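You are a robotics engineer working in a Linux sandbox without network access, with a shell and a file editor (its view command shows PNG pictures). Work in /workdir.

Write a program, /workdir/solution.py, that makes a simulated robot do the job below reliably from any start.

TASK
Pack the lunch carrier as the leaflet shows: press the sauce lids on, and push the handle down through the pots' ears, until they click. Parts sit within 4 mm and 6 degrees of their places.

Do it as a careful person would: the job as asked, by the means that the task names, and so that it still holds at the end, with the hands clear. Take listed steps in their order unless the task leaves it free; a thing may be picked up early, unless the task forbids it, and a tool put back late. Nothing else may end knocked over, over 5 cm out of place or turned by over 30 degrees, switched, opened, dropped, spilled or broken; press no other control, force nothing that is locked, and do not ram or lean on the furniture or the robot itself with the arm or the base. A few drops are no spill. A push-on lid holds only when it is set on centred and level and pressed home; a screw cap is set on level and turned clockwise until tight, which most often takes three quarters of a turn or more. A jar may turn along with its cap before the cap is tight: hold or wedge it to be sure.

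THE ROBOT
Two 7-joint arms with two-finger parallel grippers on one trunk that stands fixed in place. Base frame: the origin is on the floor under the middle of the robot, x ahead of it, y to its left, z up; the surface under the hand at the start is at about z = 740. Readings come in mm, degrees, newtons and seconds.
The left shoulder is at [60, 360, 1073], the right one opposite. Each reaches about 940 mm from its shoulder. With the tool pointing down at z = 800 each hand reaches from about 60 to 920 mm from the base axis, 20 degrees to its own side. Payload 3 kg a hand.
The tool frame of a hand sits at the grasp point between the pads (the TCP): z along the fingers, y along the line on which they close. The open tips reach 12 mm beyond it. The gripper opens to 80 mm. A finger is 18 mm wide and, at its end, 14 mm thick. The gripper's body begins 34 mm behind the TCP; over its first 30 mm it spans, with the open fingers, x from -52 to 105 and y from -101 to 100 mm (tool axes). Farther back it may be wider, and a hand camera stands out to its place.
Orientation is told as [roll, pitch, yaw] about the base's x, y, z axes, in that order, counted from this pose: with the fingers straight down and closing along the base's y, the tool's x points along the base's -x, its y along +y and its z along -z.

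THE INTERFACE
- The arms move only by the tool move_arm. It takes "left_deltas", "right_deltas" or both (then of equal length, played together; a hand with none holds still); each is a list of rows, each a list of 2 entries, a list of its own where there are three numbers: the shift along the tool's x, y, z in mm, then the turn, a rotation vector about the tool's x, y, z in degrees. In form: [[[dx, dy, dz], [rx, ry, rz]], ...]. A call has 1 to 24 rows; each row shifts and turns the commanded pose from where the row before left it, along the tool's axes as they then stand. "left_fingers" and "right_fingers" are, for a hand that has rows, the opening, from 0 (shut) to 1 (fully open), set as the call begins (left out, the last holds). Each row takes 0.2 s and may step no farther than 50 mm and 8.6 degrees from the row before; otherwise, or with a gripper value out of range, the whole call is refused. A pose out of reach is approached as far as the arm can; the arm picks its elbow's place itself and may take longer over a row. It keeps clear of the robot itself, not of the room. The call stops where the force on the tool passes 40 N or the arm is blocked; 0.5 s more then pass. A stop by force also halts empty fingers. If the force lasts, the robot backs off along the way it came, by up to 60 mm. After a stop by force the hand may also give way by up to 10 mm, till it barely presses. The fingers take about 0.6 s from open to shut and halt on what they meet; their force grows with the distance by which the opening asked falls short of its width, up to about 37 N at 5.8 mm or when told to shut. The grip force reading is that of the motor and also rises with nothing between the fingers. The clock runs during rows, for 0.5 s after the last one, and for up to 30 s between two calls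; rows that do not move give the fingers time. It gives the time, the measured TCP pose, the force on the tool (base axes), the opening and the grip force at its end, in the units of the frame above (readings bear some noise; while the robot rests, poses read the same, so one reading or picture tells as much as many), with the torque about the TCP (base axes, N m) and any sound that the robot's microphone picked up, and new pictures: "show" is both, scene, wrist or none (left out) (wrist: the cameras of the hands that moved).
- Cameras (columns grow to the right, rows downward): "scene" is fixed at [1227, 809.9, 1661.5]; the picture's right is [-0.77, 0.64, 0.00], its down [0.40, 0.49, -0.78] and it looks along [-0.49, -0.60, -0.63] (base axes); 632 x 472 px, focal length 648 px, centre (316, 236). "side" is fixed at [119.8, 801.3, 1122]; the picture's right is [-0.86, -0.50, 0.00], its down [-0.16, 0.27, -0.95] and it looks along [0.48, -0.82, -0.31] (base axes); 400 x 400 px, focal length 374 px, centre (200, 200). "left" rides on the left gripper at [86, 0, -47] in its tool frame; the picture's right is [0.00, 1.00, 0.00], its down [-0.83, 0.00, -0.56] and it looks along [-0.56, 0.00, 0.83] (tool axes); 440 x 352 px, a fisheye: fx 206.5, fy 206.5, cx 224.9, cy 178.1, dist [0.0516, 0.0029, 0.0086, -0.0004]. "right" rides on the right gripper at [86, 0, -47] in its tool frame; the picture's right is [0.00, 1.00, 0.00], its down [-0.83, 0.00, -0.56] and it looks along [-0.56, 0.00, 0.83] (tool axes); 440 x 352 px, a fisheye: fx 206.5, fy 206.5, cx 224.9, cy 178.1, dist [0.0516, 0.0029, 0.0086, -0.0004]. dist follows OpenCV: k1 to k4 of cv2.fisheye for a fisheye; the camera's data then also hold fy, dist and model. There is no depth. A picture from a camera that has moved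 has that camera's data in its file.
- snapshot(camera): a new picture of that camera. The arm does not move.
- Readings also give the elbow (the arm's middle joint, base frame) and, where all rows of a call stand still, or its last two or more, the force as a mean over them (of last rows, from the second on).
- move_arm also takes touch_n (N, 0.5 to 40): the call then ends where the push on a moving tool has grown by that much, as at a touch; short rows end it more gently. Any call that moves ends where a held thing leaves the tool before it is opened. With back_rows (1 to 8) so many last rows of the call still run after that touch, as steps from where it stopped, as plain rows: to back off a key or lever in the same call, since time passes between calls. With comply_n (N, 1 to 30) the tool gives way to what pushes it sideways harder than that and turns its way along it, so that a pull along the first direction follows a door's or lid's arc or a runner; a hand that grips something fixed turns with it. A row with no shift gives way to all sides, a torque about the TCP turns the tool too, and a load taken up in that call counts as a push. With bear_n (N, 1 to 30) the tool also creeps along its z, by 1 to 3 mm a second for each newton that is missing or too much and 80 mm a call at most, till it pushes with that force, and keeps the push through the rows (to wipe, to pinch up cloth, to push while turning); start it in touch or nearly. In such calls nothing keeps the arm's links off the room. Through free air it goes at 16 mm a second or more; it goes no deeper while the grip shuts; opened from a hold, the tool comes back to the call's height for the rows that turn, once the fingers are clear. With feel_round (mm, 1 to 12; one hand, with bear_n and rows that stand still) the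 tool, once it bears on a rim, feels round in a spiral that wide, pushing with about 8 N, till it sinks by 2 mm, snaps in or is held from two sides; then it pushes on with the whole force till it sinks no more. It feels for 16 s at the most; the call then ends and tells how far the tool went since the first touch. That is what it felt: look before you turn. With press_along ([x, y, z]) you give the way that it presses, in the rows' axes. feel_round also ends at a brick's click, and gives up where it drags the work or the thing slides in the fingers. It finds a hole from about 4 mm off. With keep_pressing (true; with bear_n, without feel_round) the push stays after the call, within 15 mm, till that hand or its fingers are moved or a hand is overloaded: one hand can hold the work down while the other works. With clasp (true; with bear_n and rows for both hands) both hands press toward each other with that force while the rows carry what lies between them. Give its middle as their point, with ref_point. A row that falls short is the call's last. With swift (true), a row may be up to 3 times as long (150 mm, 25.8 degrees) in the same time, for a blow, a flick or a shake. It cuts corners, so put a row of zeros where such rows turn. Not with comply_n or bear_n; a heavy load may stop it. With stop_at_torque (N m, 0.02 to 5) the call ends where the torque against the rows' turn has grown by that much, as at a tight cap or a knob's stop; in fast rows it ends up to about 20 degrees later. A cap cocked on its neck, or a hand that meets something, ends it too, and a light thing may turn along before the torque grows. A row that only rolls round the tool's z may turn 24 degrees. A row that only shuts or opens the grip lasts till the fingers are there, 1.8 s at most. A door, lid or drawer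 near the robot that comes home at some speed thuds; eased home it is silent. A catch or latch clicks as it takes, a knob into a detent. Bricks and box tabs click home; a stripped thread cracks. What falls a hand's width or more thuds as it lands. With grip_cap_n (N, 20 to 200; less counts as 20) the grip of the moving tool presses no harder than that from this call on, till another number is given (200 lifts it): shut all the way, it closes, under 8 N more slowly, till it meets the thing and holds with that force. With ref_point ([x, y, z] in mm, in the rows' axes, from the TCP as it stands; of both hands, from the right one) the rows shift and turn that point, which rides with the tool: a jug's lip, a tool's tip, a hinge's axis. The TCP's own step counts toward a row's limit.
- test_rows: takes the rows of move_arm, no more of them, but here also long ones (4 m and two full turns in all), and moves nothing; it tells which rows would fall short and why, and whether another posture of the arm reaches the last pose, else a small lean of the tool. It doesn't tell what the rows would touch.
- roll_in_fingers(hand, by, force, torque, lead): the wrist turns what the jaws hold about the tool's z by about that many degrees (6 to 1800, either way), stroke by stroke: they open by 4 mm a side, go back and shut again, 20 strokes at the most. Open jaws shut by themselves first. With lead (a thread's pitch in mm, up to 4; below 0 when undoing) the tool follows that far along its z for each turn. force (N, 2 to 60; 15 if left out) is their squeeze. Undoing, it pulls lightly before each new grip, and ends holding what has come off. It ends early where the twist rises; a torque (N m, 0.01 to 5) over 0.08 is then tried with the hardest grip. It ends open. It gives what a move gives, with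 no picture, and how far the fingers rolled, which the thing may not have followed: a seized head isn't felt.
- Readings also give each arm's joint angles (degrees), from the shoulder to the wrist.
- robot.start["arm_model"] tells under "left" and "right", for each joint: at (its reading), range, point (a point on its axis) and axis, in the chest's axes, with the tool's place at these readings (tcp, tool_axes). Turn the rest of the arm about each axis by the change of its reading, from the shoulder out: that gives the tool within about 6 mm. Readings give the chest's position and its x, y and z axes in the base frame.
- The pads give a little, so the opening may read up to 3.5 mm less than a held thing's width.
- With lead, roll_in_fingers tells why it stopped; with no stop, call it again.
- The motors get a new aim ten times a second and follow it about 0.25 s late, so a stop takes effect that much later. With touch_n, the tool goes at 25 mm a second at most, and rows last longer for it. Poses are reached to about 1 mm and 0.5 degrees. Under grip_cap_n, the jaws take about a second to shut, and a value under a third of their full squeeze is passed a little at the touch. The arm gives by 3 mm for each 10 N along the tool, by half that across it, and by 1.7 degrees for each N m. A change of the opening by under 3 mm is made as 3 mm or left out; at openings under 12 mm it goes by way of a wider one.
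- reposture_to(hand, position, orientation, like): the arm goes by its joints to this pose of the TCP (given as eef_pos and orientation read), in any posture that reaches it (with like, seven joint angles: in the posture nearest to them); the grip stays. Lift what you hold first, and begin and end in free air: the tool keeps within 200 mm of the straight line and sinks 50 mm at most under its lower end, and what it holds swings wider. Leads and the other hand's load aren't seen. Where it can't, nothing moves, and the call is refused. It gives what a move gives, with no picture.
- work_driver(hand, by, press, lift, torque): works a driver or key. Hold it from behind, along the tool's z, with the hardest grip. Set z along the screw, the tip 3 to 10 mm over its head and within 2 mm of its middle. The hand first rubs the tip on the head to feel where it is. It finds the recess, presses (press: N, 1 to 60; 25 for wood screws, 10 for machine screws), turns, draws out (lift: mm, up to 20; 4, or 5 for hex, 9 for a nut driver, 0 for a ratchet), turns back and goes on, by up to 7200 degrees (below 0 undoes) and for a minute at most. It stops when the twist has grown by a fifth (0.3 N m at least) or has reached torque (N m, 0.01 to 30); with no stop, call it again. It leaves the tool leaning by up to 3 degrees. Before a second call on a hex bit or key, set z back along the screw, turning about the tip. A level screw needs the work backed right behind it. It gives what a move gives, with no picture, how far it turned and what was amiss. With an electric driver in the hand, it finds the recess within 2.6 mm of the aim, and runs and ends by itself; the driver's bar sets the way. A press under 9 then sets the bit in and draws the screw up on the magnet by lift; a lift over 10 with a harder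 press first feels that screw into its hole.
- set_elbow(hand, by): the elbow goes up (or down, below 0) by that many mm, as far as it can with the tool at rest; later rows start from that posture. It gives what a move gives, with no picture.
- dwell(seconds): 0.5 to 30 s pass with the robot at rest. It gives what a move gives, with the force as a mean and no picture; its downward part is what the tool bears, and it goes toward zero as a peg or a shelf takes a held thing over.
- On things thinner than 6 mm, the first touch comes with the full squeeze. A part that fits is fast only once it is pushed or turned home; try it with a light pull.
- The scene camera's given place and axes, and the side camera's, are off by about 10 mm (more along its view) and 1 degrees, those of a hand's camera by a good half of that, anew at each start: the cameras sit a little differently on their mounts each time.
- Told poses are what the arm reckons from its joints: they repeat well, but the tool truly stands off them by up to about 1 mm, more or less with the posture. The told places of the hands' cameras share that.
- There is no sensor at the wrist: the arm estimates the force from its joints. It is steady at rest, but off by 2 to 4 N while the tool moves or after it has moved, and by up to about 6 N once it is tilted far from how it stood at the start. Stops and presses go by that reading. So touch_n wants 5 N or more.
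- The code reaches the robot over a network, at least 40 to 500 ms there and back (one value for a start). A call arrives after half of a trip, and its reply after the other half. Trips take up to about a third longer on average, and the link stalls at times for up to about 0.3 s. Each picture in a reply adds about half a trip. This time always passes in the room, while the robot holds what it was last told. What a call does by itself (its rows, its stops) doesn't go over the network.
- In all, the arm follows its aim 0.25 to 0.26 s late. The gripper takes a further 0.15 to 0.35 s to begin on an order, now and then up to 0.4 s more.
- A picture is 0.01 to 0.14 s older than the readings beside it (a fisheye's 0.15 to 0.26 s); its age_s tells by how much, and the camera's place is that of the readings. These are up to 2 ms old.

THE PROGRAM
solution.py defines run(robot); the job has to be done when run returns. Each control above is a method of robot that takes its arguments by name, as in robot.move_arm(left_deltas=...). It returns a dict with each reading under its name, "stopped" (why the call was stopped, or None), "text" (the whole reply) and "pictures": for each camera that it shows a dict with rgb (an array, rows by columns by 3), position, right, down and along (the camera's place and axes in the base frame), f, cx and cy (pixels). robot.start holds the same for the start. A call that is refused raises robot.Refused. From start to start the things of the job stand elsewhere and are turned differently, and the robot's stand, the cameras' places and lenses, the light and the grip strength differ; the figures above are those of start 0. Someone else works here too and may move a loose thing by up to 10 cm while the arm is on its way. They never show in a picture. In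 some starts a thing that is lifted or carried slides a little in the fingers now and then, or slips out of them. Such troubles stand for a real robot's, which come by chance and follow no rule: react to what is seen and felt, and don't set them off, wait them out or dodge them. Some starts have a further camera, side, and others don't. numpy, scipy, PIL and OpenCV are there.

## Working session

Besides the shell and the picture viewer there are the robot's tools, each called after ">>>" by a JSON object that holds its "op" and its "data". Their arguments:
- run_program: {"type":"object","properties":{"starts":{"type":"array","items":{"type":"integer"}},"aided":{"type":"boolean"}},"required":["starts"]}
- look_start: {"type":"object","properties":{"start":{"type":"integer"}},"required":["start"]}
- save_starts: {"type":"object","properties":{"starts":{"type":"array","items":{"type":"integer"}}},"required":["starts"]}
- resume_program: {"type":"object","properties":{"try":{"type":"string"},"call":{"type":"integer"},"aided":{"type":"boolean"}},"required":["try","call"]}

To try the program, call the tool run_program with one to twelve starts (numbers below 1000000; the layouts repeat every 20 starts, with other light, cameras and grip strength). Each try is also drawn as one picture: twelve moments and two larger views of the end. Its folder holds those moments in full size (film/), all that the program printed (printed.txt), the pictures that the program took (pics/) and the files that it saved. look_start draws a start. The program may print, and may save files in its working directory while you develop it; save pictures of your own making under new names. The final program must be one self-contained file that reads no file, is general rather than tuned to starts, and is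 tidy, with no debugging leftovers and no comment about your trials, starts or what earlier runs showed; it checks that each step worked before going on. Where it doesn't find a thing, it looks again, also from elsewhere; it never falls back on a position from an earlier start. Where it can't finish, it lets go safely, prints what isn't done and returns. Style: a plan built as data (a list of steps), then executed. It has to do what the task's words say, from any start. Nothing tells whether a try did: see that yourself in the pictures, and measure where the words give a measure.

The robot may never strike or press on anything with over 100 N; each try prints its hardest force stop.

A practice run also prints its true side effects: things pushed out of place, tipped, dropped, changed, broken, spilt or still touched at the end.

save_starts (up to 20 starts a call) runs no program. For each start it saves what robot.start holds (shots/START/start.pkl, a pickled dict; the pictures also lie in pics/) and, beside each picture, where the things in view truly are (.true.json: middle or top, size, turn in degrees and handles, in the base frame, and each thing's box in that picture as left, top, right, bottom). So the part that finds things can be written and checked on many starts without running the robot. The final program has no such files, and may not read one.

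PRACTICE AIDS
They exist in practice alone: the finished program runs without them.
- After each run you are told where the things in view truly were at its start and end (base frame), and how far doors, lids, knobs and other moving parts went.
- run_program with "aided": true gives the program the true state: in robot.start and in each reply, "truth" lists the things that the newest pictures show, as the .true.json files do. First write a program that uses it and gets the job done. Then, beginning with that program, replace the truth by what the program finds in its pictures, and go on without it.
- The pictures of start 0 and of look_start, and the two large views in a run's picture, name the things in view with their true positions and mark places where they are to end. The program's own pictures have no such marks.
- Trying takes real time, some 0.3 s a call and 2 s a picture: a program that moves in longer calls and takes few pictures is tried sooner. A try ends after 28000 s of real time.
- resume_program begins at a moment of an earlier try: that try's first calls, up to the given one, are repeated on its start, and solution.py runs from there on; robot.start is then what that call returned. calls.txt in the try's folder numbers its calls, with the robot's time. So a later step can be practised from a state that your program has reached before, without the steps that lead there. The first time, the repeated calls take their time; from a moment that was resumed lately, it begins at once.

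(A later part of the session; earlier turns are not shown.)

>>> {"op": "run_program", "data": {"starts": [800,801,809,811,813,818,820,821,833,802,810,804], "aided": true}}

```text
start 800: the program ran to its end; ended at 910 s after 456 calls; force stops 0; side effects: none; picture: runs/028_start800/film.png
truly, at the start (base frame, mm): blue carrier pot middle [640.0, -50.0, 773.0], turned -90.0 degrees; yellow carrier pot middle [683.0, 125.0, 773.0], turned -90.0 degrees; green carrier pot middle [522.0, 125.0, 773.0], turned -90.0 degrees; red carrier lid middle [727.0, 352.0, 763.0], turned 135.0 degrees; boiled potato middle [747.0, -168.0, 764.0], turned 87.0 degrees; corn cob slice middle [560.0, -175.0, 761.0], turned -90.0 degrees; boiled potato middle [821.0, -339.0, 756.0], turned 177.0 degrees; corn cob slice middle [738.0, -222.0, 761.0], turned 3.0 degrees; boiled potato middle [647.0, -175.0, 764.0], turned 10.0 degrees; corn cob slice middle [488.0, -175.0, 761.0], turned -90.0 degrees; boiled potato middle [468.0, -329.0, 764.0], turned 87.0 degrees; corn cob slice middle [488.0, -243.0, 761.0], turned -90.0 degrees; chilli sauce cup middle [560.0, 335.0, 762.0], turned -90.0 degrees; chilli sauce cup middle [560.0, 260.0, 762.0], turned -90.0 degrees; sauce cup lid middle [492.0, 397.0, 749.0], turned 92.0 degrees; sauce cup lid middle [449.0, 247.0, 752.0], turned -78.0 degrees
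truly, at the end (base frame, mm): blue carrier pot middle [640.0, -50.0, 773.0], turned -90.0 degrees; yellow carrier pot middle [639.0, -50.0, 818.0], turned -91.0 degrees; green carrier pot middle [640.0, -50.0, 863.0], turned -91.0 degrees; red carrier lid middle [641.0, -49.0, 898.0], turned 108.0 degrees; boiled potato middle [667.0, -21.0, 769.0], turned 42.0 degrees; corn cob slice middle [613.0, -23.0, 811.0], turned 15.0 degrees; boiled potato middle [668.0, -76.0, 769.0], turned 8.0 degrees; corn cob slice middle [665.0, -77.0, 811.0], turned 18.0 degrees; boiled potato middle [614.0, -22.0, 769.0], turned 55.0 degrees; corn cob slice middle [667.0, -22.0, 811.0], turned -173.0 degrees; boiled potato middle [612.0, -75.0, 769.0], turned 117.0 degrees; corn cob slice middle [612.0, -77.0, 811.0], turned -75.0 degrees; chilli sauce cup middle [640.0, -19.0, 857.0], turned -108.0 degrees; chilli sauce cup middle [637.0, -80.0, 857.0], turned -109.0 degrees; sauce cup lid middle [637.0, -80.0, 870.0], turned 94.0 degrees; sauce cup lid middle [640.0, -19.0, 870.0], turned -130.0 degrees
a lid pressed onto each sauce cup: the sauce lid did not click
The lunch carrier is packed.

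start 801: the program ran to its end; ended at 984 s after 483 calls; force stops 0; side effects: none; picture: runs/028_start801/film.png
truly, at the start (base frame, mm): blue carrier pot middle [640.0, -100.0, 773.0], turned -90.0 degrees; yellow carrier pot middle [683.0, 75.0, 773.0], turned -90.0 degrees; green carrier pot middle [469.0, 10.0, 773.0], turned 89.0 degrees; red carrier lid middle [751.0, 260.0, 763.0], turned 180.0 degrees; boiled potato middle [816.0, -444.0, 756.0], turned -4.0 degrees; corn cob slice middle [779.0, -367.0, 753.0], turned -13.0 degrees; boiled potato middle [718.0, -293.0, 764.0], turned -40.0 degrees; corn cob slice middle [550.0, -280.0, 761.0], turned 88.0 degrees; boiled potato middle [647.0, -225.0, 764.0], turned 10.0 degrees; corn cob slice middle [499.0, -195.0, 761.0], turned 29.0 degrees; boiled potato middle [646.0, -292.0, 764.0], turned 60.0 degrees; corn cob slice middle [491.0, -324.0, 761.0], turned 170.0 degrees; chilli sauce cup middle [526.0, 343.0, 759.0], turned -164.0 degrees; chilli sauce cup middle [560.0, 210.0, 762.0], turned -90.0 degrees; sauce cup lid middle [447.0, 331.0, 749.0], turned -49.0 degrees; sauce cup lid middle [629.0, 331.0, 752.0], turned 11.0 degrees
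truly, at the end (base frame, mm): blue carrier pot middle [642.0, -101.0, 773.0], turned -90.0 degrees; yellow carrier pot middle [641.0, -100.0, 818.0], turned -90.0 degrees; green carrier pot middle [639.0, -100.0, 863.0], turned 90.0 degrees; red carrier lid middle [640.0, -100.0, 898.0], turned 150.0 degrees; boiled potato middle [668.0, -128.0, 769.0], turned 44.0 degrees; corn cob slice middle [667.0, -127.0, 811.0], turned 32.0 degrees; boiled potato middle [614.0, -127.0, 769.0], turned -127.0 degrees; corn cob slice middle [668.0, -72.0, 811.0], turned 58.0 degrees; boiled potato middle [669.0, -73.0, 769.0], turned -35.0 degrees; corn cob slice middle [613.0, -74.0, 811.0], turned 99.0 degrees; boiled potato middle [613.0, -74.0, 769.0], turned 149.0 degrees; corn cob slice middle [614.0, -127.0, 811.0], turned 155.0 degrees; chilli sauce cup middle [640.0, -71.0, 857.0], turned 166.0 degrees; chilli sauce cup middle [638.0, -131.0, 857.0], turned -136.0 degrees; sauce cup lid middle [640.0, -71.0, 870.0], turned -81.0 degrees; sauce cup lid middle [638.0, -131.0, 870.0], turned 12.0 degrees
the green pot onto the yellow one: the green pot does not go down to its place
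the green pot onto the yellow one: the right hand did not arrive: stopped in row 5 (right hand): the held thing left the tool; the commanded pose is now the measured one
The lunch carrier is packed.

start 809: the program ran to its end; ended at 895 s after 445 calls; force stops 1, the hardest at 40 N; side effects: none; picture: runs/028_start809/film.png
truly, at the start (base frame, mm): blue carrier pot middle [606.0, -58.0, 773.0], turned -170.0 degrees; yellow carrier pot middle [683.0, 125.0, 773.0], turned -90.0 degrees; green carrier pot middle [522.0, 125.0, 773.0], turned -90.0 degrees; red carrier lid middle [755.0, 330.0, 763.0], turned 67.0 degrees; boiled potato middle [825.0, -344.0, 757.0], turned 170.0 degrees; corn cob slice middle [560.0, -175.0, 761.0], turned -90.0 degrees; boiled potato middle [674.0, -245.0, 764.0], turned -86.0 degrees; corn cob slice middle [751.0, -178.0, 761.0], turned -25.0 degrees; boiled potato middle [647.0, -175.0, 764.0], turned 10.0 degrees; corn cob slice middle [475.0, -174.0, 761.0], turned -157.0 degrees; boiled potato middle [598.0, -249.0, 764.0], turned 11.0 degrees; corn cob slice middle [540.0, -235.0, 761.0], turned 2.0 degrees; chilli sauce cup middle [560.0, 335.0, 762.0], turned -90.0 degrees; chilli sauce cup middle [573.0, 273.0, 762.0], turned -78.0 degrees; sauce cup lid middle [454.0, 397.0, 749.0], turned 85.0 degrees; sauce cup lid middle [475.0, 259.0, 752.0], turned -145.0 degrees
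truly, at the end (base frame, mm): blue carrier pot middle [606.0, -58.0, 773.0], turned -170.0 degrees; yellow carrier pot middle [607.0, -58.0, 818.0], turned -170.0 degrees; green carrier pot middle [606.0, -58.0, 863.0], turned -170.0 degrees; red carrier lid middle [607.0, -59.0, 898.0], turned 32.0 degrees; boiled potato middle [585.0, -92.0, 771.0], turned -131.0 degrees; corn cob slice middle [629.0, -26.0, 811.0], turned -109.0 degrees; boiled potato middle [636.0, -79.0, 769.0], turned -46.0 degrees; corn cob slice middle [586.0, -89.0, 811.0], turned -104.0 degrees; boiled potato middle [574.0, -36.0, 769.0], turned 50.0 degrees; corn cob slice middle [638.0, -80.0, 811.0], turned -56.0 degrees; boiled potato middle [629.0, -27.0, 769.0], turned 66.0 degrees; corn cob slice middle [574.0, -37.0, 811.0], turned 58.0 degrees; chilli sauce cup middle [636.0, -55.0, 857.0], turned 176.0 degrees; chilli sauce cup middle [575.0, -64.0, 857.0], turned 8.0 degrees; sauce cup lid middle [636.0, -55.0, 870.0], turned -26.0 degrees; sauce cup lid middle [575.0, -64.0, 870.0], turned 124.0 degrees
The lunch carrier is packed.

start 811: the program ran to its end; ended at 914 s after 447 calls; force stops 0; side effects: none; picture: runs/028_start811/film.png
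truly, at the start (base frame, mm): blue carrier pot middle [640.0, -200.0, 773.0], turned -90.0 degrees; yellow carrier pot middle [683.0, -25.0, 773.0], turned -90.0 degrees; green carrier pot middle [522.0, -25.0, 773.0], turned -90.0 degrees; red carrier lid middle [754.0, 202.0, 763.0], turned -117.0 degrees; boiled potato middle [818.0, -463.0, 756.0], turned -31.0 degrees; corn cob slice middle [576.0, -355.0, 761.0], turned -82.0 degrees; boiled potato middle [582.0, -419.0, 764.0], turned -62.0 degrees; corn cob slice middle [470.0, -511.0, 761.0], turned -129.0 degrees; boiled potato middle [647.0, -325.0, 764.0], turned 10.0 degrees; corn cob slice middle [488.0, -325.0, 761.0], turned -90.0 degrees; boiled potato middle [646.0, -392.0, 764.0], turned 60.0 degrees; corn cob slice middle [461.0, -433.0, 761.0], turned 103.0 degrees; chilli sauce cup middle [560.0, 185.0, 762.0], turned -90.0 degrees; chilli sauce cup middle [560.0, 110.0, 762.0], turned -90.0 degrees; sauce cup lid middle [485.0, 185.0, 752.0], turned -90.0 degrees; sauce cup lid middle [485.0, 110.0, 752.0], turned -90.0 degrees
truly, at the end (base frame, mm): blue carrier pot middle [640.0, -200.0, 773.0], turned -90.0 degrees; yellow carrier pot middle [640.0, -200.0, 818.0], turned -90.0 degrees; green carrier pot middle [641.0, -200.0, 863.0], turned -90.0 degrees; red carrier lid middle [642.0, -200.0, 898.0], turned -177.0 degrees; boiled potato middle [612.0, -173.0, 769.0], turned 81.0 degrees; corn cob slice middle [613.0, -174.0, 811.0], turned -22.0 degrees; boiled potato middle [669.0, -226.0, 769.0], turned 12.0 degrees; corn cob slice middle [613.0, -228.0, 811.0], turned -85.0 degrees; boiled potato middle [668.0, -172.0, 769.0], turned -5.0 degrees; corn cob slice middle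 [670.0, -173.0, 811.0], turned -166.0 degrees; boiled potato middle [615.0, -226.0, 769.0], turned 0.0 degrees; corn cob slice middle [667.0, -228.0, 811.0], turned -121.0 degrees; chilli sauce cup middle [640.0, -229.0, 857.0], turned -179.0 degrees; chilli sauce cup middle [641.0, -170.0, 857.0], turned -46.0 degrees; sauce cup lid middle [640.0, -229.0, 870.0], turned -109.0 degrees; sauce cup lid middle [641.0, -170.0, 870.0], turned -76.0 degrees
a corn slice into each quarter of the yellow pot: the fingers met something on their way to the corn slice
The lunch carrier is packed.

start 813: the program ran to its end; ended at 805 s after 375 calls; force stops 0; side effects: none; picture: runs/028_start813/film.png
truly, at the start (base frame, mm): blue carrier pot middle [640.0, -150.0, 773.0], turned -90.0 degrees; yellow carrier pot middle [683.0, 25.0, 773.0], turned -90.0 degrees; green carrier pot middle [522.0, 25.0, 773.0], turned -90.0 degrees; red carrier lid middle [773.0, 209.0, 762.0], turned -29.0 degrees; boiled potato middle [828.0, -446.0, 758.0], turned -169.0 degrees; corn cob slice middle [470.0, -429.0, 761.0], turned -4.0 degrees; boiled potato middle [736.0, -309.0, 764.0], turned -128.0 degrees; corn cob slice middle [558.0, -320.0, 761.0], turned -123.0 degrees; boiled potato middle [647.0, -275.0, 764.0], turned 10.0 degrees; corn cob slice middle [496.0, -245.0, 761.0], turned 53.0 degrees; boiled potato middle [646.0, -342.0, 764.0], turned 60.0 degrees; corn cob slice middle [474.0, -340.0, 761.0], turned -143.0 degrees; chilli sauce cup middle [564.0, 289.0, 759.0], turned -22.0 degrees; chilli sauce cup middle [560.0, 160.0, 762.0], turned -90.0 degrees; sauce cup lid middle [468.0, 277.0, 752.0], turned 80.0 degrees; sauce cup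 lid middle [478.0, 176.0, 752.0], turned 140.0 degrees
truly, at the end (base frame, mm): blue carrier pot middle [640.0, -150.0, 773.0], turned -90.0 degrees; yellow carrier pot middle [640.0, -150.0, 818.0], turned -90.0 degrees; green carrier pot middle [640.0, -149.0, 863.0], turned -90.0 degrees; red carrier lid middle [641.0, -149.0, 898.0], turned -29.0 degrees; boiled potato middle [666.0, -177.0, 769.0], turned -143.0 degrees; corn cob slice middle [667.0, -178.0, 811.0], turned 131.0 degrees; boiled potato middle [613.0, -176.0, 769.0], turned 155.0 degrees; corn cob slice middle [613.0, -123.0, 811.0], turned -79.0 degrees; boiled potato middle [669.0, -122.0, 769.0], turned -35.0 degrees; corn cob slice middle [669.0, -122.0, 811.0], turned 23.0 degrees; boiled potato middle [611.0, -122.0, 769.0], turned 150.0 degrees; corn cob slice middle [614.0, -178.0, 811.0], turned -114.0 degrees; chilli sauce cup middle [641.0, -178.0, 857.0], turned -22.0 degrees; chilli sauce cup middle [641.0, -120.0, 857.0], turned -45.0 degrees; sauce cup lid middle [641.0, -120.0, 870.0], turned 70.0 degrees; sauce cup lid middle [641.0, -178.0, 870.0], turned 139.0 degrees
The lunch carrier is packed.

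start 818: the program ran to its end; ended at 1043 s after 443 calls; force stops 0; side effects: none; picture: runs/028_start818/film.png
truly, at the start (base frame, mm): blue carrier pot middle [640.0, -50.0, 773.0], turned -90.0 degrees; yellow carrier pot middle [683.0, 125.0, 773.0], turned -90.0 degrees; green carrier pot middle [522.0, 125.0, 773.0], turned -90.0 degrees; red carrier lid middle [685.0, 394.0, 762.0], turned 75.0 degrees; boiled potato middle [827.0, -333.0, 757.0], turned 93.0 degrees; corn cob slice middle [560.0, -175.0, 761.0], turned -90.0 degrees; boiled potato middle [744.0, -156.0, 764.0], turned -109.0 degrees; corn cob slice middle [462.0, -340.0, 761.0], turned -180.0 degrees; boiled potato middle [647.0, -175.0, 764.0], turned 10.0 degrees; corn cob slice middle [488.0, -175.0, 761.0], turned -90.0 degrees; boiled potato middle [729.0, -260.0, 764.0], turned -34.0 degrees; corn cob slice middle [527.0, -264.0, 761.0], turned 55.0 degrees; chilli sauce cup middle [585.0, 262.0, 762.0], turned -54.0 degrees; chilli sauce cup middle [485.0, 390.0, 759.0], turned 23.0 degrees; sauce cup lid middle [676.0, 253.0, 752.0], turned 34.0 degrees; sauce cup lid middle [471.0, 262.0, 752.0], turned 3.0 degrees
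truly, at the end (base frame, mm): blue carrier pot middle [640.0, -50.0, 773.0], turned -90.0 degrees; yellow carrier pot middle [640.0, -51.0, 818.0], turned -90.0 degrees; green carrier pot middle [639.0, -51.0, 863.0], turned -90.0 degrees; red carrier lid middle [640.0, -52.0, 898.0], turned 32.0 degrees; boiled potato middle [668.0, -78.0, 769.0], turned -17.0 degrees; corn cob slice middle [667.0, -23.0, 811.0], turned -75.0 degrees; boiled potato middle [613.0, -78.0, 769.0], turned -15.0 degrees; corn cob slice middle [668.0, -78.0, 811.0], turned -60.0 degrees; boiled potato middle [612.0, -24.0, 769.0], turned 55.0 degrees; corn cob slice middle [614.0, -77.0, 811.0], turned -90.0 degrees; boiled potato middle [667.0, -23.0, 769.0], turned -4.0 degrees; corn cob slice middle [612.0, -23.0, 811.0], turned 99.0 degrees; chilli sauce cup middle [639.0, -81.0, 857.0], turned -122.0 degrees; chilli sauce cup middle [639.0, -22.0, 857.0], turned -9.0 degrees; sauce cup lid middle [639.0, -81.0, 870.0], turned 3.0 degrees; sauce cup lid middle [639.0, -22.0, 870.0], turned -12.0 degrees
a potato into each quarter of the blue pot: the fingers missed the potato
a sauce cup into each ring of the green pot: the left hand did not arrive: stopped in row 6 (left hand): the held thing left the tool; the commanded pose is now the measured one
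the red lid onto the green pot: the left hand did not arrive: stopped in row 7 (left hand): the held thing left the tool; the commanded pose is now the measured one
The lunch carrier is packed.

start 820: the program ran to its end; ended at 806 s after 400 calls; force stops 1, the hardest at 40 N; side effects: none; picture: runs/028_start820/film.png
truly, at the start (base frame, mm): blue carrier pot middle [640.0, -50.0, 773.0], turned -90.0 degrees; yellow carrier pot middle [683.0, 125.0, 773.0], turned -90.0 degrees; green carrier pot middle [522.0, 125.0, 773.0], turned -90.0 degrees; red carrier lid middle [727.0, 352.0, 763.0], turned 135.0 degrees; boiled potato middle [747.0, -167.0, 764.0], turned 87.0 degrees; corn cob slice middle [560.0, -175.0, 761.0], turned -90.0 degrees; boiled potato middle [821.0, -339.0, 756.0], turned 177.0 degrees; corn cob slice middle [738.0, -222.0, 761.0], turned 3.0 degrees; boiled potato middle [647.0, -175.0, 764.0], turned 10.0 degrees; corn cob slice middle [488.0, -175.0, 761.0], turned -90.0 degrees; boiled potato middle [468.0, -329.0, 764.0], turned 87.0 degrees; corn cob slice middle [488.0, -243.0, 761.0], turned -90.0 degrees; chilli sauce cup middle [560.0, 335.0, 762.0], turned -90.0 degrees; chilli sauce cup middle [560.0, 260.0, 762.0], turned -90.0 degrees; sauce cup lid middle [492.0, 397.0, 749.0], turned 92.0 degrees; sauce cup lid middle [449.0, 247.0, 752.0], turned -78.0 degrees
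truly, at the end (base frame, mm): blue carrier pot middle [640.0, -50.0, 773.0], turned -90.0 degrees; yellow carrier pot middle [639.0, -51.0, 818.0], turned -90.0 degrees; green carrier pot middle [639.0, -51.0, 863.0], turned -90.0 degrees; red carrier lid middle [640.0, -50.0, 898.0], turned 106.0 degrees; boiled potato middle [666.0, -21.0, 769.0], turned 42.0 degrees; corn cob slice middle [613.0, -25.0, 811.0], turned 15.0 degrees; boiled potato middle [667.0, -79.0, 769.0], turned -87.0 degrees; corn cob slice middle [666.0, -78.0, 811.0], turned 18.0 degrees; boiled potato middle [612.0, -23.0, 769.0], turned 56.0 degrees; corn cob slice middle [667.0, -23.0, 811.0], turned -165.0 degrees; boiled potato middle [612.0, -75.0, 769.0], turned 117.0 degrees; corn cob slice middle [613.0, -77.0, 811.0], turned -75.0 degrees; chilli sauce cup middle [640.0, -21.0, 857.0], turned -105.0 degrees; chilli sauce cup middle [638.0, -81.0, 857.0], turned -105.0 degrees; sauce cup lid middle [638.0, -81.0, 870.0], turned 105.0 degrees; sauce cup lid middle [640.0, -21.0, 870.0], turned -121.0 degrees
The lunch carrier is packed.

start 821: the program ran to its end; ended at 1002 s after 464 calls; force stops 0; side effects: none; picture: runs/028_start821/film.png
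truly, at the start (base frame, mm): blue carrier pot middle [640.0, -100.0, 773.0], turned -90.0 degrees; yellow carrier pot middle [683.0, 75.0, 773.0], turned -90.0 degrees; green carrier pot middle [469.0, 10.0, 773.0], turned 89.0 degrees; red carrier lid middle [751.0, 260.0, 763.0], turned 180.0 degrees; boiled potato middle [816.0, -444.0, 756.0], turned -4.0 degrees; corn cob slice middle [779.0, -367.0, 753.0], turned -13.0 degrees; boiled potato middle [718.0, -294.0, 764.0], turned -40.0 degrees; corn cob slice middle [550.0, -280.0, 761.0], turned 88.0 degrees; boiled potato middle [647.0, -225.0, 764.0], turned 10.0 degrees; corn cob slice middle [499.0, -195.0, 761.0], turned 28.0 degrees; boiled potato middle [646.0, -293.0, 764.0], turned 60.0 degrees; corn cob slice middle [491.0, -324.0, 761.0], turned 170.0 degrees; chilli sauce cup middle [526.0, 342.0, 759.0], turned -164.0 degrees; chilli sauce cup middle [560.0, 210.0, 762.0], turned -90.0 degrees; sauce cup lid middle [447.0, 331.0, 749.0], turned -49.0 degrees; sauce cup lid middle [629.0, 331.0, 752.0], turned 11.0 degrees
truly, at the end (base frame, mm): blue carrier pot middle [640.0, -100.0, 773.0], turned -90.0 degrees; yellow carrier pot middle [642.0, -100.0, 818.0], turned -90.0 degrees; green carrier pot middle [642.0, -101.0, 863.0], turned 90.0 degrees; red carrier lid middle [642.0, -102.0, 898.0], turned 152.0 degrees; boiled potato middle [668.0, -130.0, 772.0], turned -63.0 degrees; corn cob slice middle [669.0, -127.0, 811.0], turned 52.0 degrees; boiled potato middle [614.0, -127.0, 769.0], turned -130.0 degrees; corn cob slice middle [669.0, -73.0, 811.0], turned 59.0 degrees; boiled potato middle [668.0, -73.0, 769.0], turned -36.0 degrees; corn cob slice middle [614.0, -73.0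, 811.0], turned 88.0 degrees; boiled potato middle [613.0, -72.0, 769.0], turned 150.0 degrees; corn cob slice middle [615.0, -127.0, 811.0], turned 140.0 degrees; chilli sauce cup middle [643.0, -70.0, 857.0], turned 165.0 degrees; chilli sauce cup middle [644.0, -133.0, 857.0], turned -135.0 degrees; sauce cup lid middle [643.0, -70.0, 870.0], turned -108.0 degrees; sauce cup lid middle [644.0, -133.0, 870.0], turned 8.0 degrees
a potato into each quarter of the blue pot: the right hand did not arrive: stopped in row 6 (right hand): the held thing left the tool; the commanded pose is now the measured one
The lunch carrier is packed.

start 833: the program ran to its end; ended at 1543 s after 664 calls; force stops 0; side effects: none; picture: runs/028_start833/film.png
truly, at the start (base frame, mm): blue carrier pot middle [640.0, -150.0, 773.0], turned -90.0 degrees; yellow carrier pot middle [683.0, 25.0, 773.0], turned -90.0 degrees; green carrier pot middle [522.0, 25.0, 773.0], turned -90.0 degrees; red carrier lid middle [773.0, 209.0, 762.0], turned -29.0 degrees; boiled potato middle [828.0, -447.0, 758.0], turned -169.0 degrees; corn cob slice middle [470.0, -429.0, 761.0], turned -4.0 degrees; boiled potato middle [736.0, -310.0, 764.0], turned -128.0 degrees; corn cob slice middle [558.0, -320.0, 761.0], turned -123.0 degrees; boiled potato middle [647.0, -275.0, 764.0], turned 10.0 degrees; corn cob slice middle [496.0, -245.0, 761.0], turned 53.0 degrees; boiled potato middle [646.0, -343.0, 764.0], turned 60.0 degrees; corn cob slice middle [474.0, -340.0, 761.0], turned -143.0 degrees; chilli sauce cup middle [564.0, 289.0, 759.0], turned -22.0 degrees; chilli sauce cup middle [560.0, 160.0, 762.0], turned -90.0 degrees; sauce cup lid middle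 [468.0, 277.0, 752.0], turned 80.0 degrees; sauce cup lid middle [478.0, 176.0, 752.0], turned 140.0 degrees
truly, at the end (base frame, mm): blue carrier pot middle [640.0, -150.0, 773.0], turned -90.0 degrees; yellow carrier pot middle [641.0, -151.0, 818.0], turned -90.0 degrees; green carrier pot middle [639.0, -151.0, 863.0], turned -90.0 degrees; red carrier lid middle [773.0, 209.0, 762.0], turned -29.0 degrees; boiled potato middle [668.0, -178.0, 772.0], turned -132.0 degrees; corn cob slice middle [668.0, -179.0, 811.0], turned 131.0 degrees; boiled potato middle [613.0, -176.0, 769.0], turned 157.0 degrees; corn cob slice middle [613.0, -124.0, 811.0], turned -48.0 degrees; corn cob slice middle [669.0, -124.0, 811.0], turned 23.0 degrees; boiled potato middle [612.0, -123.0, 769.0], turned 150.0 degrees; corn cob slice middle [614.0, -178.0, 811.0], turned -113.0 degrees; chilli sauce cup middle [564.0, 289.0, 759.0], turned -22.0 degrees; chilli sauce cup middle [560.0, 160.0, 762.0], turned -90.0 degrees; sauce cup lid middle [468.0, 277.0, 752.0], turned 80.0 degrees; sauce cup lid middle [478.0, 176.0, 752.0], turned 140.0 degrees; carrier handle middle [600.0, -485.0, 755.0], turned -90.0 degrees
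a potato into each quarter of the blue pot: the right hand did not arrive: out of reach
a potato into each quarter of the blue pot: the right hand did not arrive: out of reach
a potato into each quarter of the blue pot: the right hand did not arrive: out of reach
a potato into each quarter of the blue pot: the right hand did not arrive: out of reach
a potato into each quarter of the blue pot: the right hand did not arrive: out of reach
a potato into each quarter of the blue pot: the right hand did not arrive: out of reach
a potato into each quarter of the blue pot: the right hand did not arrive: out of reach
a potato into each quarter of the blue pot: the right hand did not arrive: out of reach
a potato into each quarter of the blue pot: the right hand did not arrive: out of reach
the yellow pot onto the blue one: the yellow pot can't be made out from near
Not done: a sauce cup into each ring of the green pot; a lid pressed onto each sauce cup; the red lid onto the green pot; the handle pushed through the ears. Reason: dev time limit.

start 802: the program ran to its end; ended at 768 s after 367 calls; force stops 0; side effects: none; picture: runs/028_start802/film.png
truly, at the start (base frame, mm): blue carrier pot middle [678.0, -46.0, 773.0], turned 178.0 degrees; yellow carrier pot middle [682.0, 124.0, 773.0], turned -90.0 degrees; green carrier pot middle [521.0, 124.0, 773.0], turned -90.0 degrees; red carrier lid middle [752.0, 321.0, 763.0], turned 107.0 degrees; boiled potato middle [536.0, -275.0, 764.0], turned 166.0 degrees; corn cob slice middle [647.0, -204.0, 761.0], turned 160.0 degrees; boiled potato middle [717.0, -245.0, 764.0], turned -40.0 degrees; corn cob slice middle [633.0, -279.0, 761.0], turned 178.0 degrees; boiled potato middle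 [528.0, -55.0, 764.0], turned -2.0 degrees; corn cob slice middle [481.0, -220.0, 761.0], turned 91.0 degrees; boiled potato middle [818.0, -301.0, 756.0], turned -87.0 degrees; corn cob slice middle [763.0, -373.0, 759.0], turned 21.0 degrees; chilli sauce cup middle [560.0, 334.0, 762.0], turned -90.0 degrees; chilli sauce cup middle [549.0, 268.0, 762.0], turned 86.0 degrees; sauce cup lid middle [456.0, 371.0, 751.0], turned 2.0 degrees; sauce cup lid middle [464.0, 242.0, 752.0], turned -178.0 degrees
truly, at the end (base frame, mm): blue carrier pot middle [678.0, -46.0, 773.0], turned 178.0 degrees; yellow carrier pot middle [678.0, -47.0, 818.0], turned 177.0 degrees; green carrier pot middle [678.0, -47.0, 863.0], turned 177.0 degrees; red carrier lid middle [680.0, -46.0, 898.0], turned 89.0 degrees; boiled potato middle [705.0, -19.0, 769.0], turned 119.0 degrees; corn cob slice middle [706.0, -20.0, 811.0], turned 158.0 degrees; boiled potato middle [651.0, -18.0, 769.0], turned 78.0 degrees; corn cob slice middle [652.0, -20.0, 811.0], turned -140.0 degrees; boiled potato middle [704.0, -75.0, 769.0], turned 11.0 degrees; corn cob slice middle [703.0, -75.0, 811.0], turned -167.0 degrees; boiled potato middle [650.0, -71.0, 769.0], turned 120.0 degrees; corn cob slice middle [650.0, -71.0, 811.0], turned -89.0 degrees; chilli sauce cup middle [708.0, -48.0, 857.0], turned 162.0 degrees; chilli sauce cup middle [649.0, -44.0, 857.0], turned 129.0 degrees; sauce cup lid middle [708.0, -48.0, 870.0], turned 13.0 degrees; sauce cup lid middle [649.0, -44.0, 870.0], turned -106.0 degrees
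The lunch carrier is packed.

start 810: the program ran to its end; ended at 977 s after 457 calls; force stops 0; side effects: none; picture: runs/028_start810/film.png
truly, at the start (base frame, mm): blue carrier pot middle [640.0, -200.0, 773.0], turned -90.0 degrees; yellow carrier pot middle [683.0, -25.0, 773.0], turned -90.0 degrees; green carrier pot middle [522.0, -25.0, 773.0], turned -90.0 degrees; red carrier lid middle [679.0, 193.0, 763.0], turned 164.0 degrees; boiled potato middle [747.0, -292.0, 764.0], turned 57.0 degrees; corn cob slice middle [602.0, -405.0, 761.0], turned 102.0 degrees; boiled potato middle [669.0, -358.0, 764.0], turned -1.0 degrees; corn cob slice middle [755.0, -525.0, 761.0], turned -168.0 degrees; boiled potato middle [583.0, -323.0, 764.0], turned -37.0 degrees; corn cob slice middle [469.0, -458.0, 761.0], turned -6.0 degrees; boiled potato middle [485.0, -298.0, 764.0], turned 9.0 degrees; corn cob slice middle [488.0, -366.0, 761.0], turned -21.0 degrees; chilli sauce cup middle [560.0, 185.0, 762.0], turned -90.0 degrees; chilli sauce cup middle [560.0, 110.0, 762.0], turned -90.0 degrees; sauce cup lid middle [478.0, 234.0, 751.0], turned 72.0 degrees; sauce cup lid middle [468.0, 148.0, 752.0], turned -66.0 degrees
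truly, at the end (base frame, mm): blue carrier pot middle [641.0, -200.0, 773.0], turned -90.0 degrees; yellow carrier pot middle [640.0, -201.0, 818.0], turned -90.0 degrees; green carrier pot middle [642.0, -201.0, 863.0], turned -90.0 degrees; red carrier lid middle [642.0, -201.0, 898.0], turned 104.0 degrees; boiled potato middle [612.0, -173.0, 769.0], turned 71.0 degrees; corn cob slice middle [612.0, -174.0, 811.0], turned 177.0 degrees; boiled potato middle [614.0, -227.0, 769.0], turned -46.0 degrees; corn cob slice middle [666.0, -227.0, 811.0], turned -142.0 degrees; boiled potato middle [667.0, -230.0, 769.0], turned -156.0 degrees; corn cob slice middle [613.0, -228.0, 811.0], turned 40.0 degrees; boiled potato middle [668.0, -173.0, 769.0], turned 48.0 degrees; corn cob slice middle [668.0, -173.0, 811.0], turned -60.0 degrees; chilli sauce cup middle [641.0, -230.0, 857.0], turned 174.0 degrees; chilli sauce cup middle [643.0, -169.0, 857.0], turned -62.0 degrees; sauce cup lid middle [641.0, -230.0, 870.0], turned 58.0 degrees; sauce cup lid middle [643.0, -169.0, 870.0], turned -80.0 degrees
a potato into each quarter of the blue pot: the right hand did not arrive: stopped in row 11 (right hand): the held thing left the tool; the commanded pose is now the measured one
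a corn slice into each quarter of the yellow pot: the right hand did not arrive: stopped in row 11 (right hand): the held thing left the tool; the commanded pose is now the measured one
The lunch carrier is packed.

start 804: the program ran to its end; ended at 702 s after 336 calls; force stops 0; side effects: none; picture: runs/028_start804/film.png
truly, at the start (base frame, mm): blue carrier pot middle [640.0, -150.0, 773.0], turned -90.0 degrees; yellow carrier pot middle [683.0, 25.0, 773.0], turned -90.0 degrees; green carrier pot middle [486.0, -11.0, 773.0], turned 92.0 degrees; red carrier lid middle [699.0, 295.0, 762.0], turned 2.0 degrees; boiled potato middle [718.0, -276.0, 764.0], turned -90.0 degrees; corn cob slice middle [559.0, -323.0, 761.0], turned 151.0 degrees; boiled potato middle [779.0, -449.0, 756.0], turned 172.0 degrees; corn cob slice middle [472.0, -399.0, 761.0], turned -17.0 degrees; boiled potato middle [647.0, -275.0, 764.0], turned 10.0 degrees; corn cob slice middle [475.0, -253.0, 761.0], turned 77.0 degrees; boiled potato middle [706.0, -362.0, 764.0], turned -116.0 degrees; corn cob slice middle [640.0, -358.0, 761.0], turned -59.0 degrees; chilli sauce cup middle [560.0, 235.0, 762.0], turned -90.0 degrees; chilli sauce cup middle [560.0, 160.0, 762.0], turned -90.0 degrees; sauce cup lid middle [480.0, 275.0, 752.0], turned -134.0 degrees; sauce cup lid middle [485.0, 160.0, 752.0], turned -90.0 degrees
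truly, at the end (base frame, mm): blue carrier pot middle [640.0, -150.0, 773.0], turned -90.0 degrees; yellow carrier pot middle [641.0, -150.0, 818.0], turned -90.0 degrees; green carrier pot middle [641.0, -150.0, 863.0], turned 90.0 degrees; red carrier lid middle [642.0, -149.0, 898.0], turned -73.0 degrees; boiled potato middle [614.0, -176.0, 769.0], turned -164.0 degrees; corn cob slice middle [613.0, -123.0, 811.0], turned -149.0 degrees; boiled potato middle [667.0, -177.0, 769.0], turned 126.0 degrees; corn cob slice middle [668.0, -177.0, 811.0], turned 118.0 degrees; boiled potato middle [668.0, -122.0, 769.0], turned -5.0 degrees; corn cob slice middle [668.0, -122.0, 811.0], turned 1.0 degrees; boiled potato middle [614.0, -123.0, 769.0], turned -10.0 degrees; corn cob slice middle [613.0, -177.0, 811.0], turned -99.0 degrees; chilli sauce cup middle [640.0, -180.0, 857.0], turned -179.0 degrees; chilli sauce cup middle [641.0, -121.0, 857.0], turned -45.0 degrees; sauce cup lid middle [640.0, -180.0, 870.0], turned -103.0 degrees; sauce cup lid middle [641.0, -121.0, 870.0], turned -76.0 degrees
The lunch carrier is packed.
```

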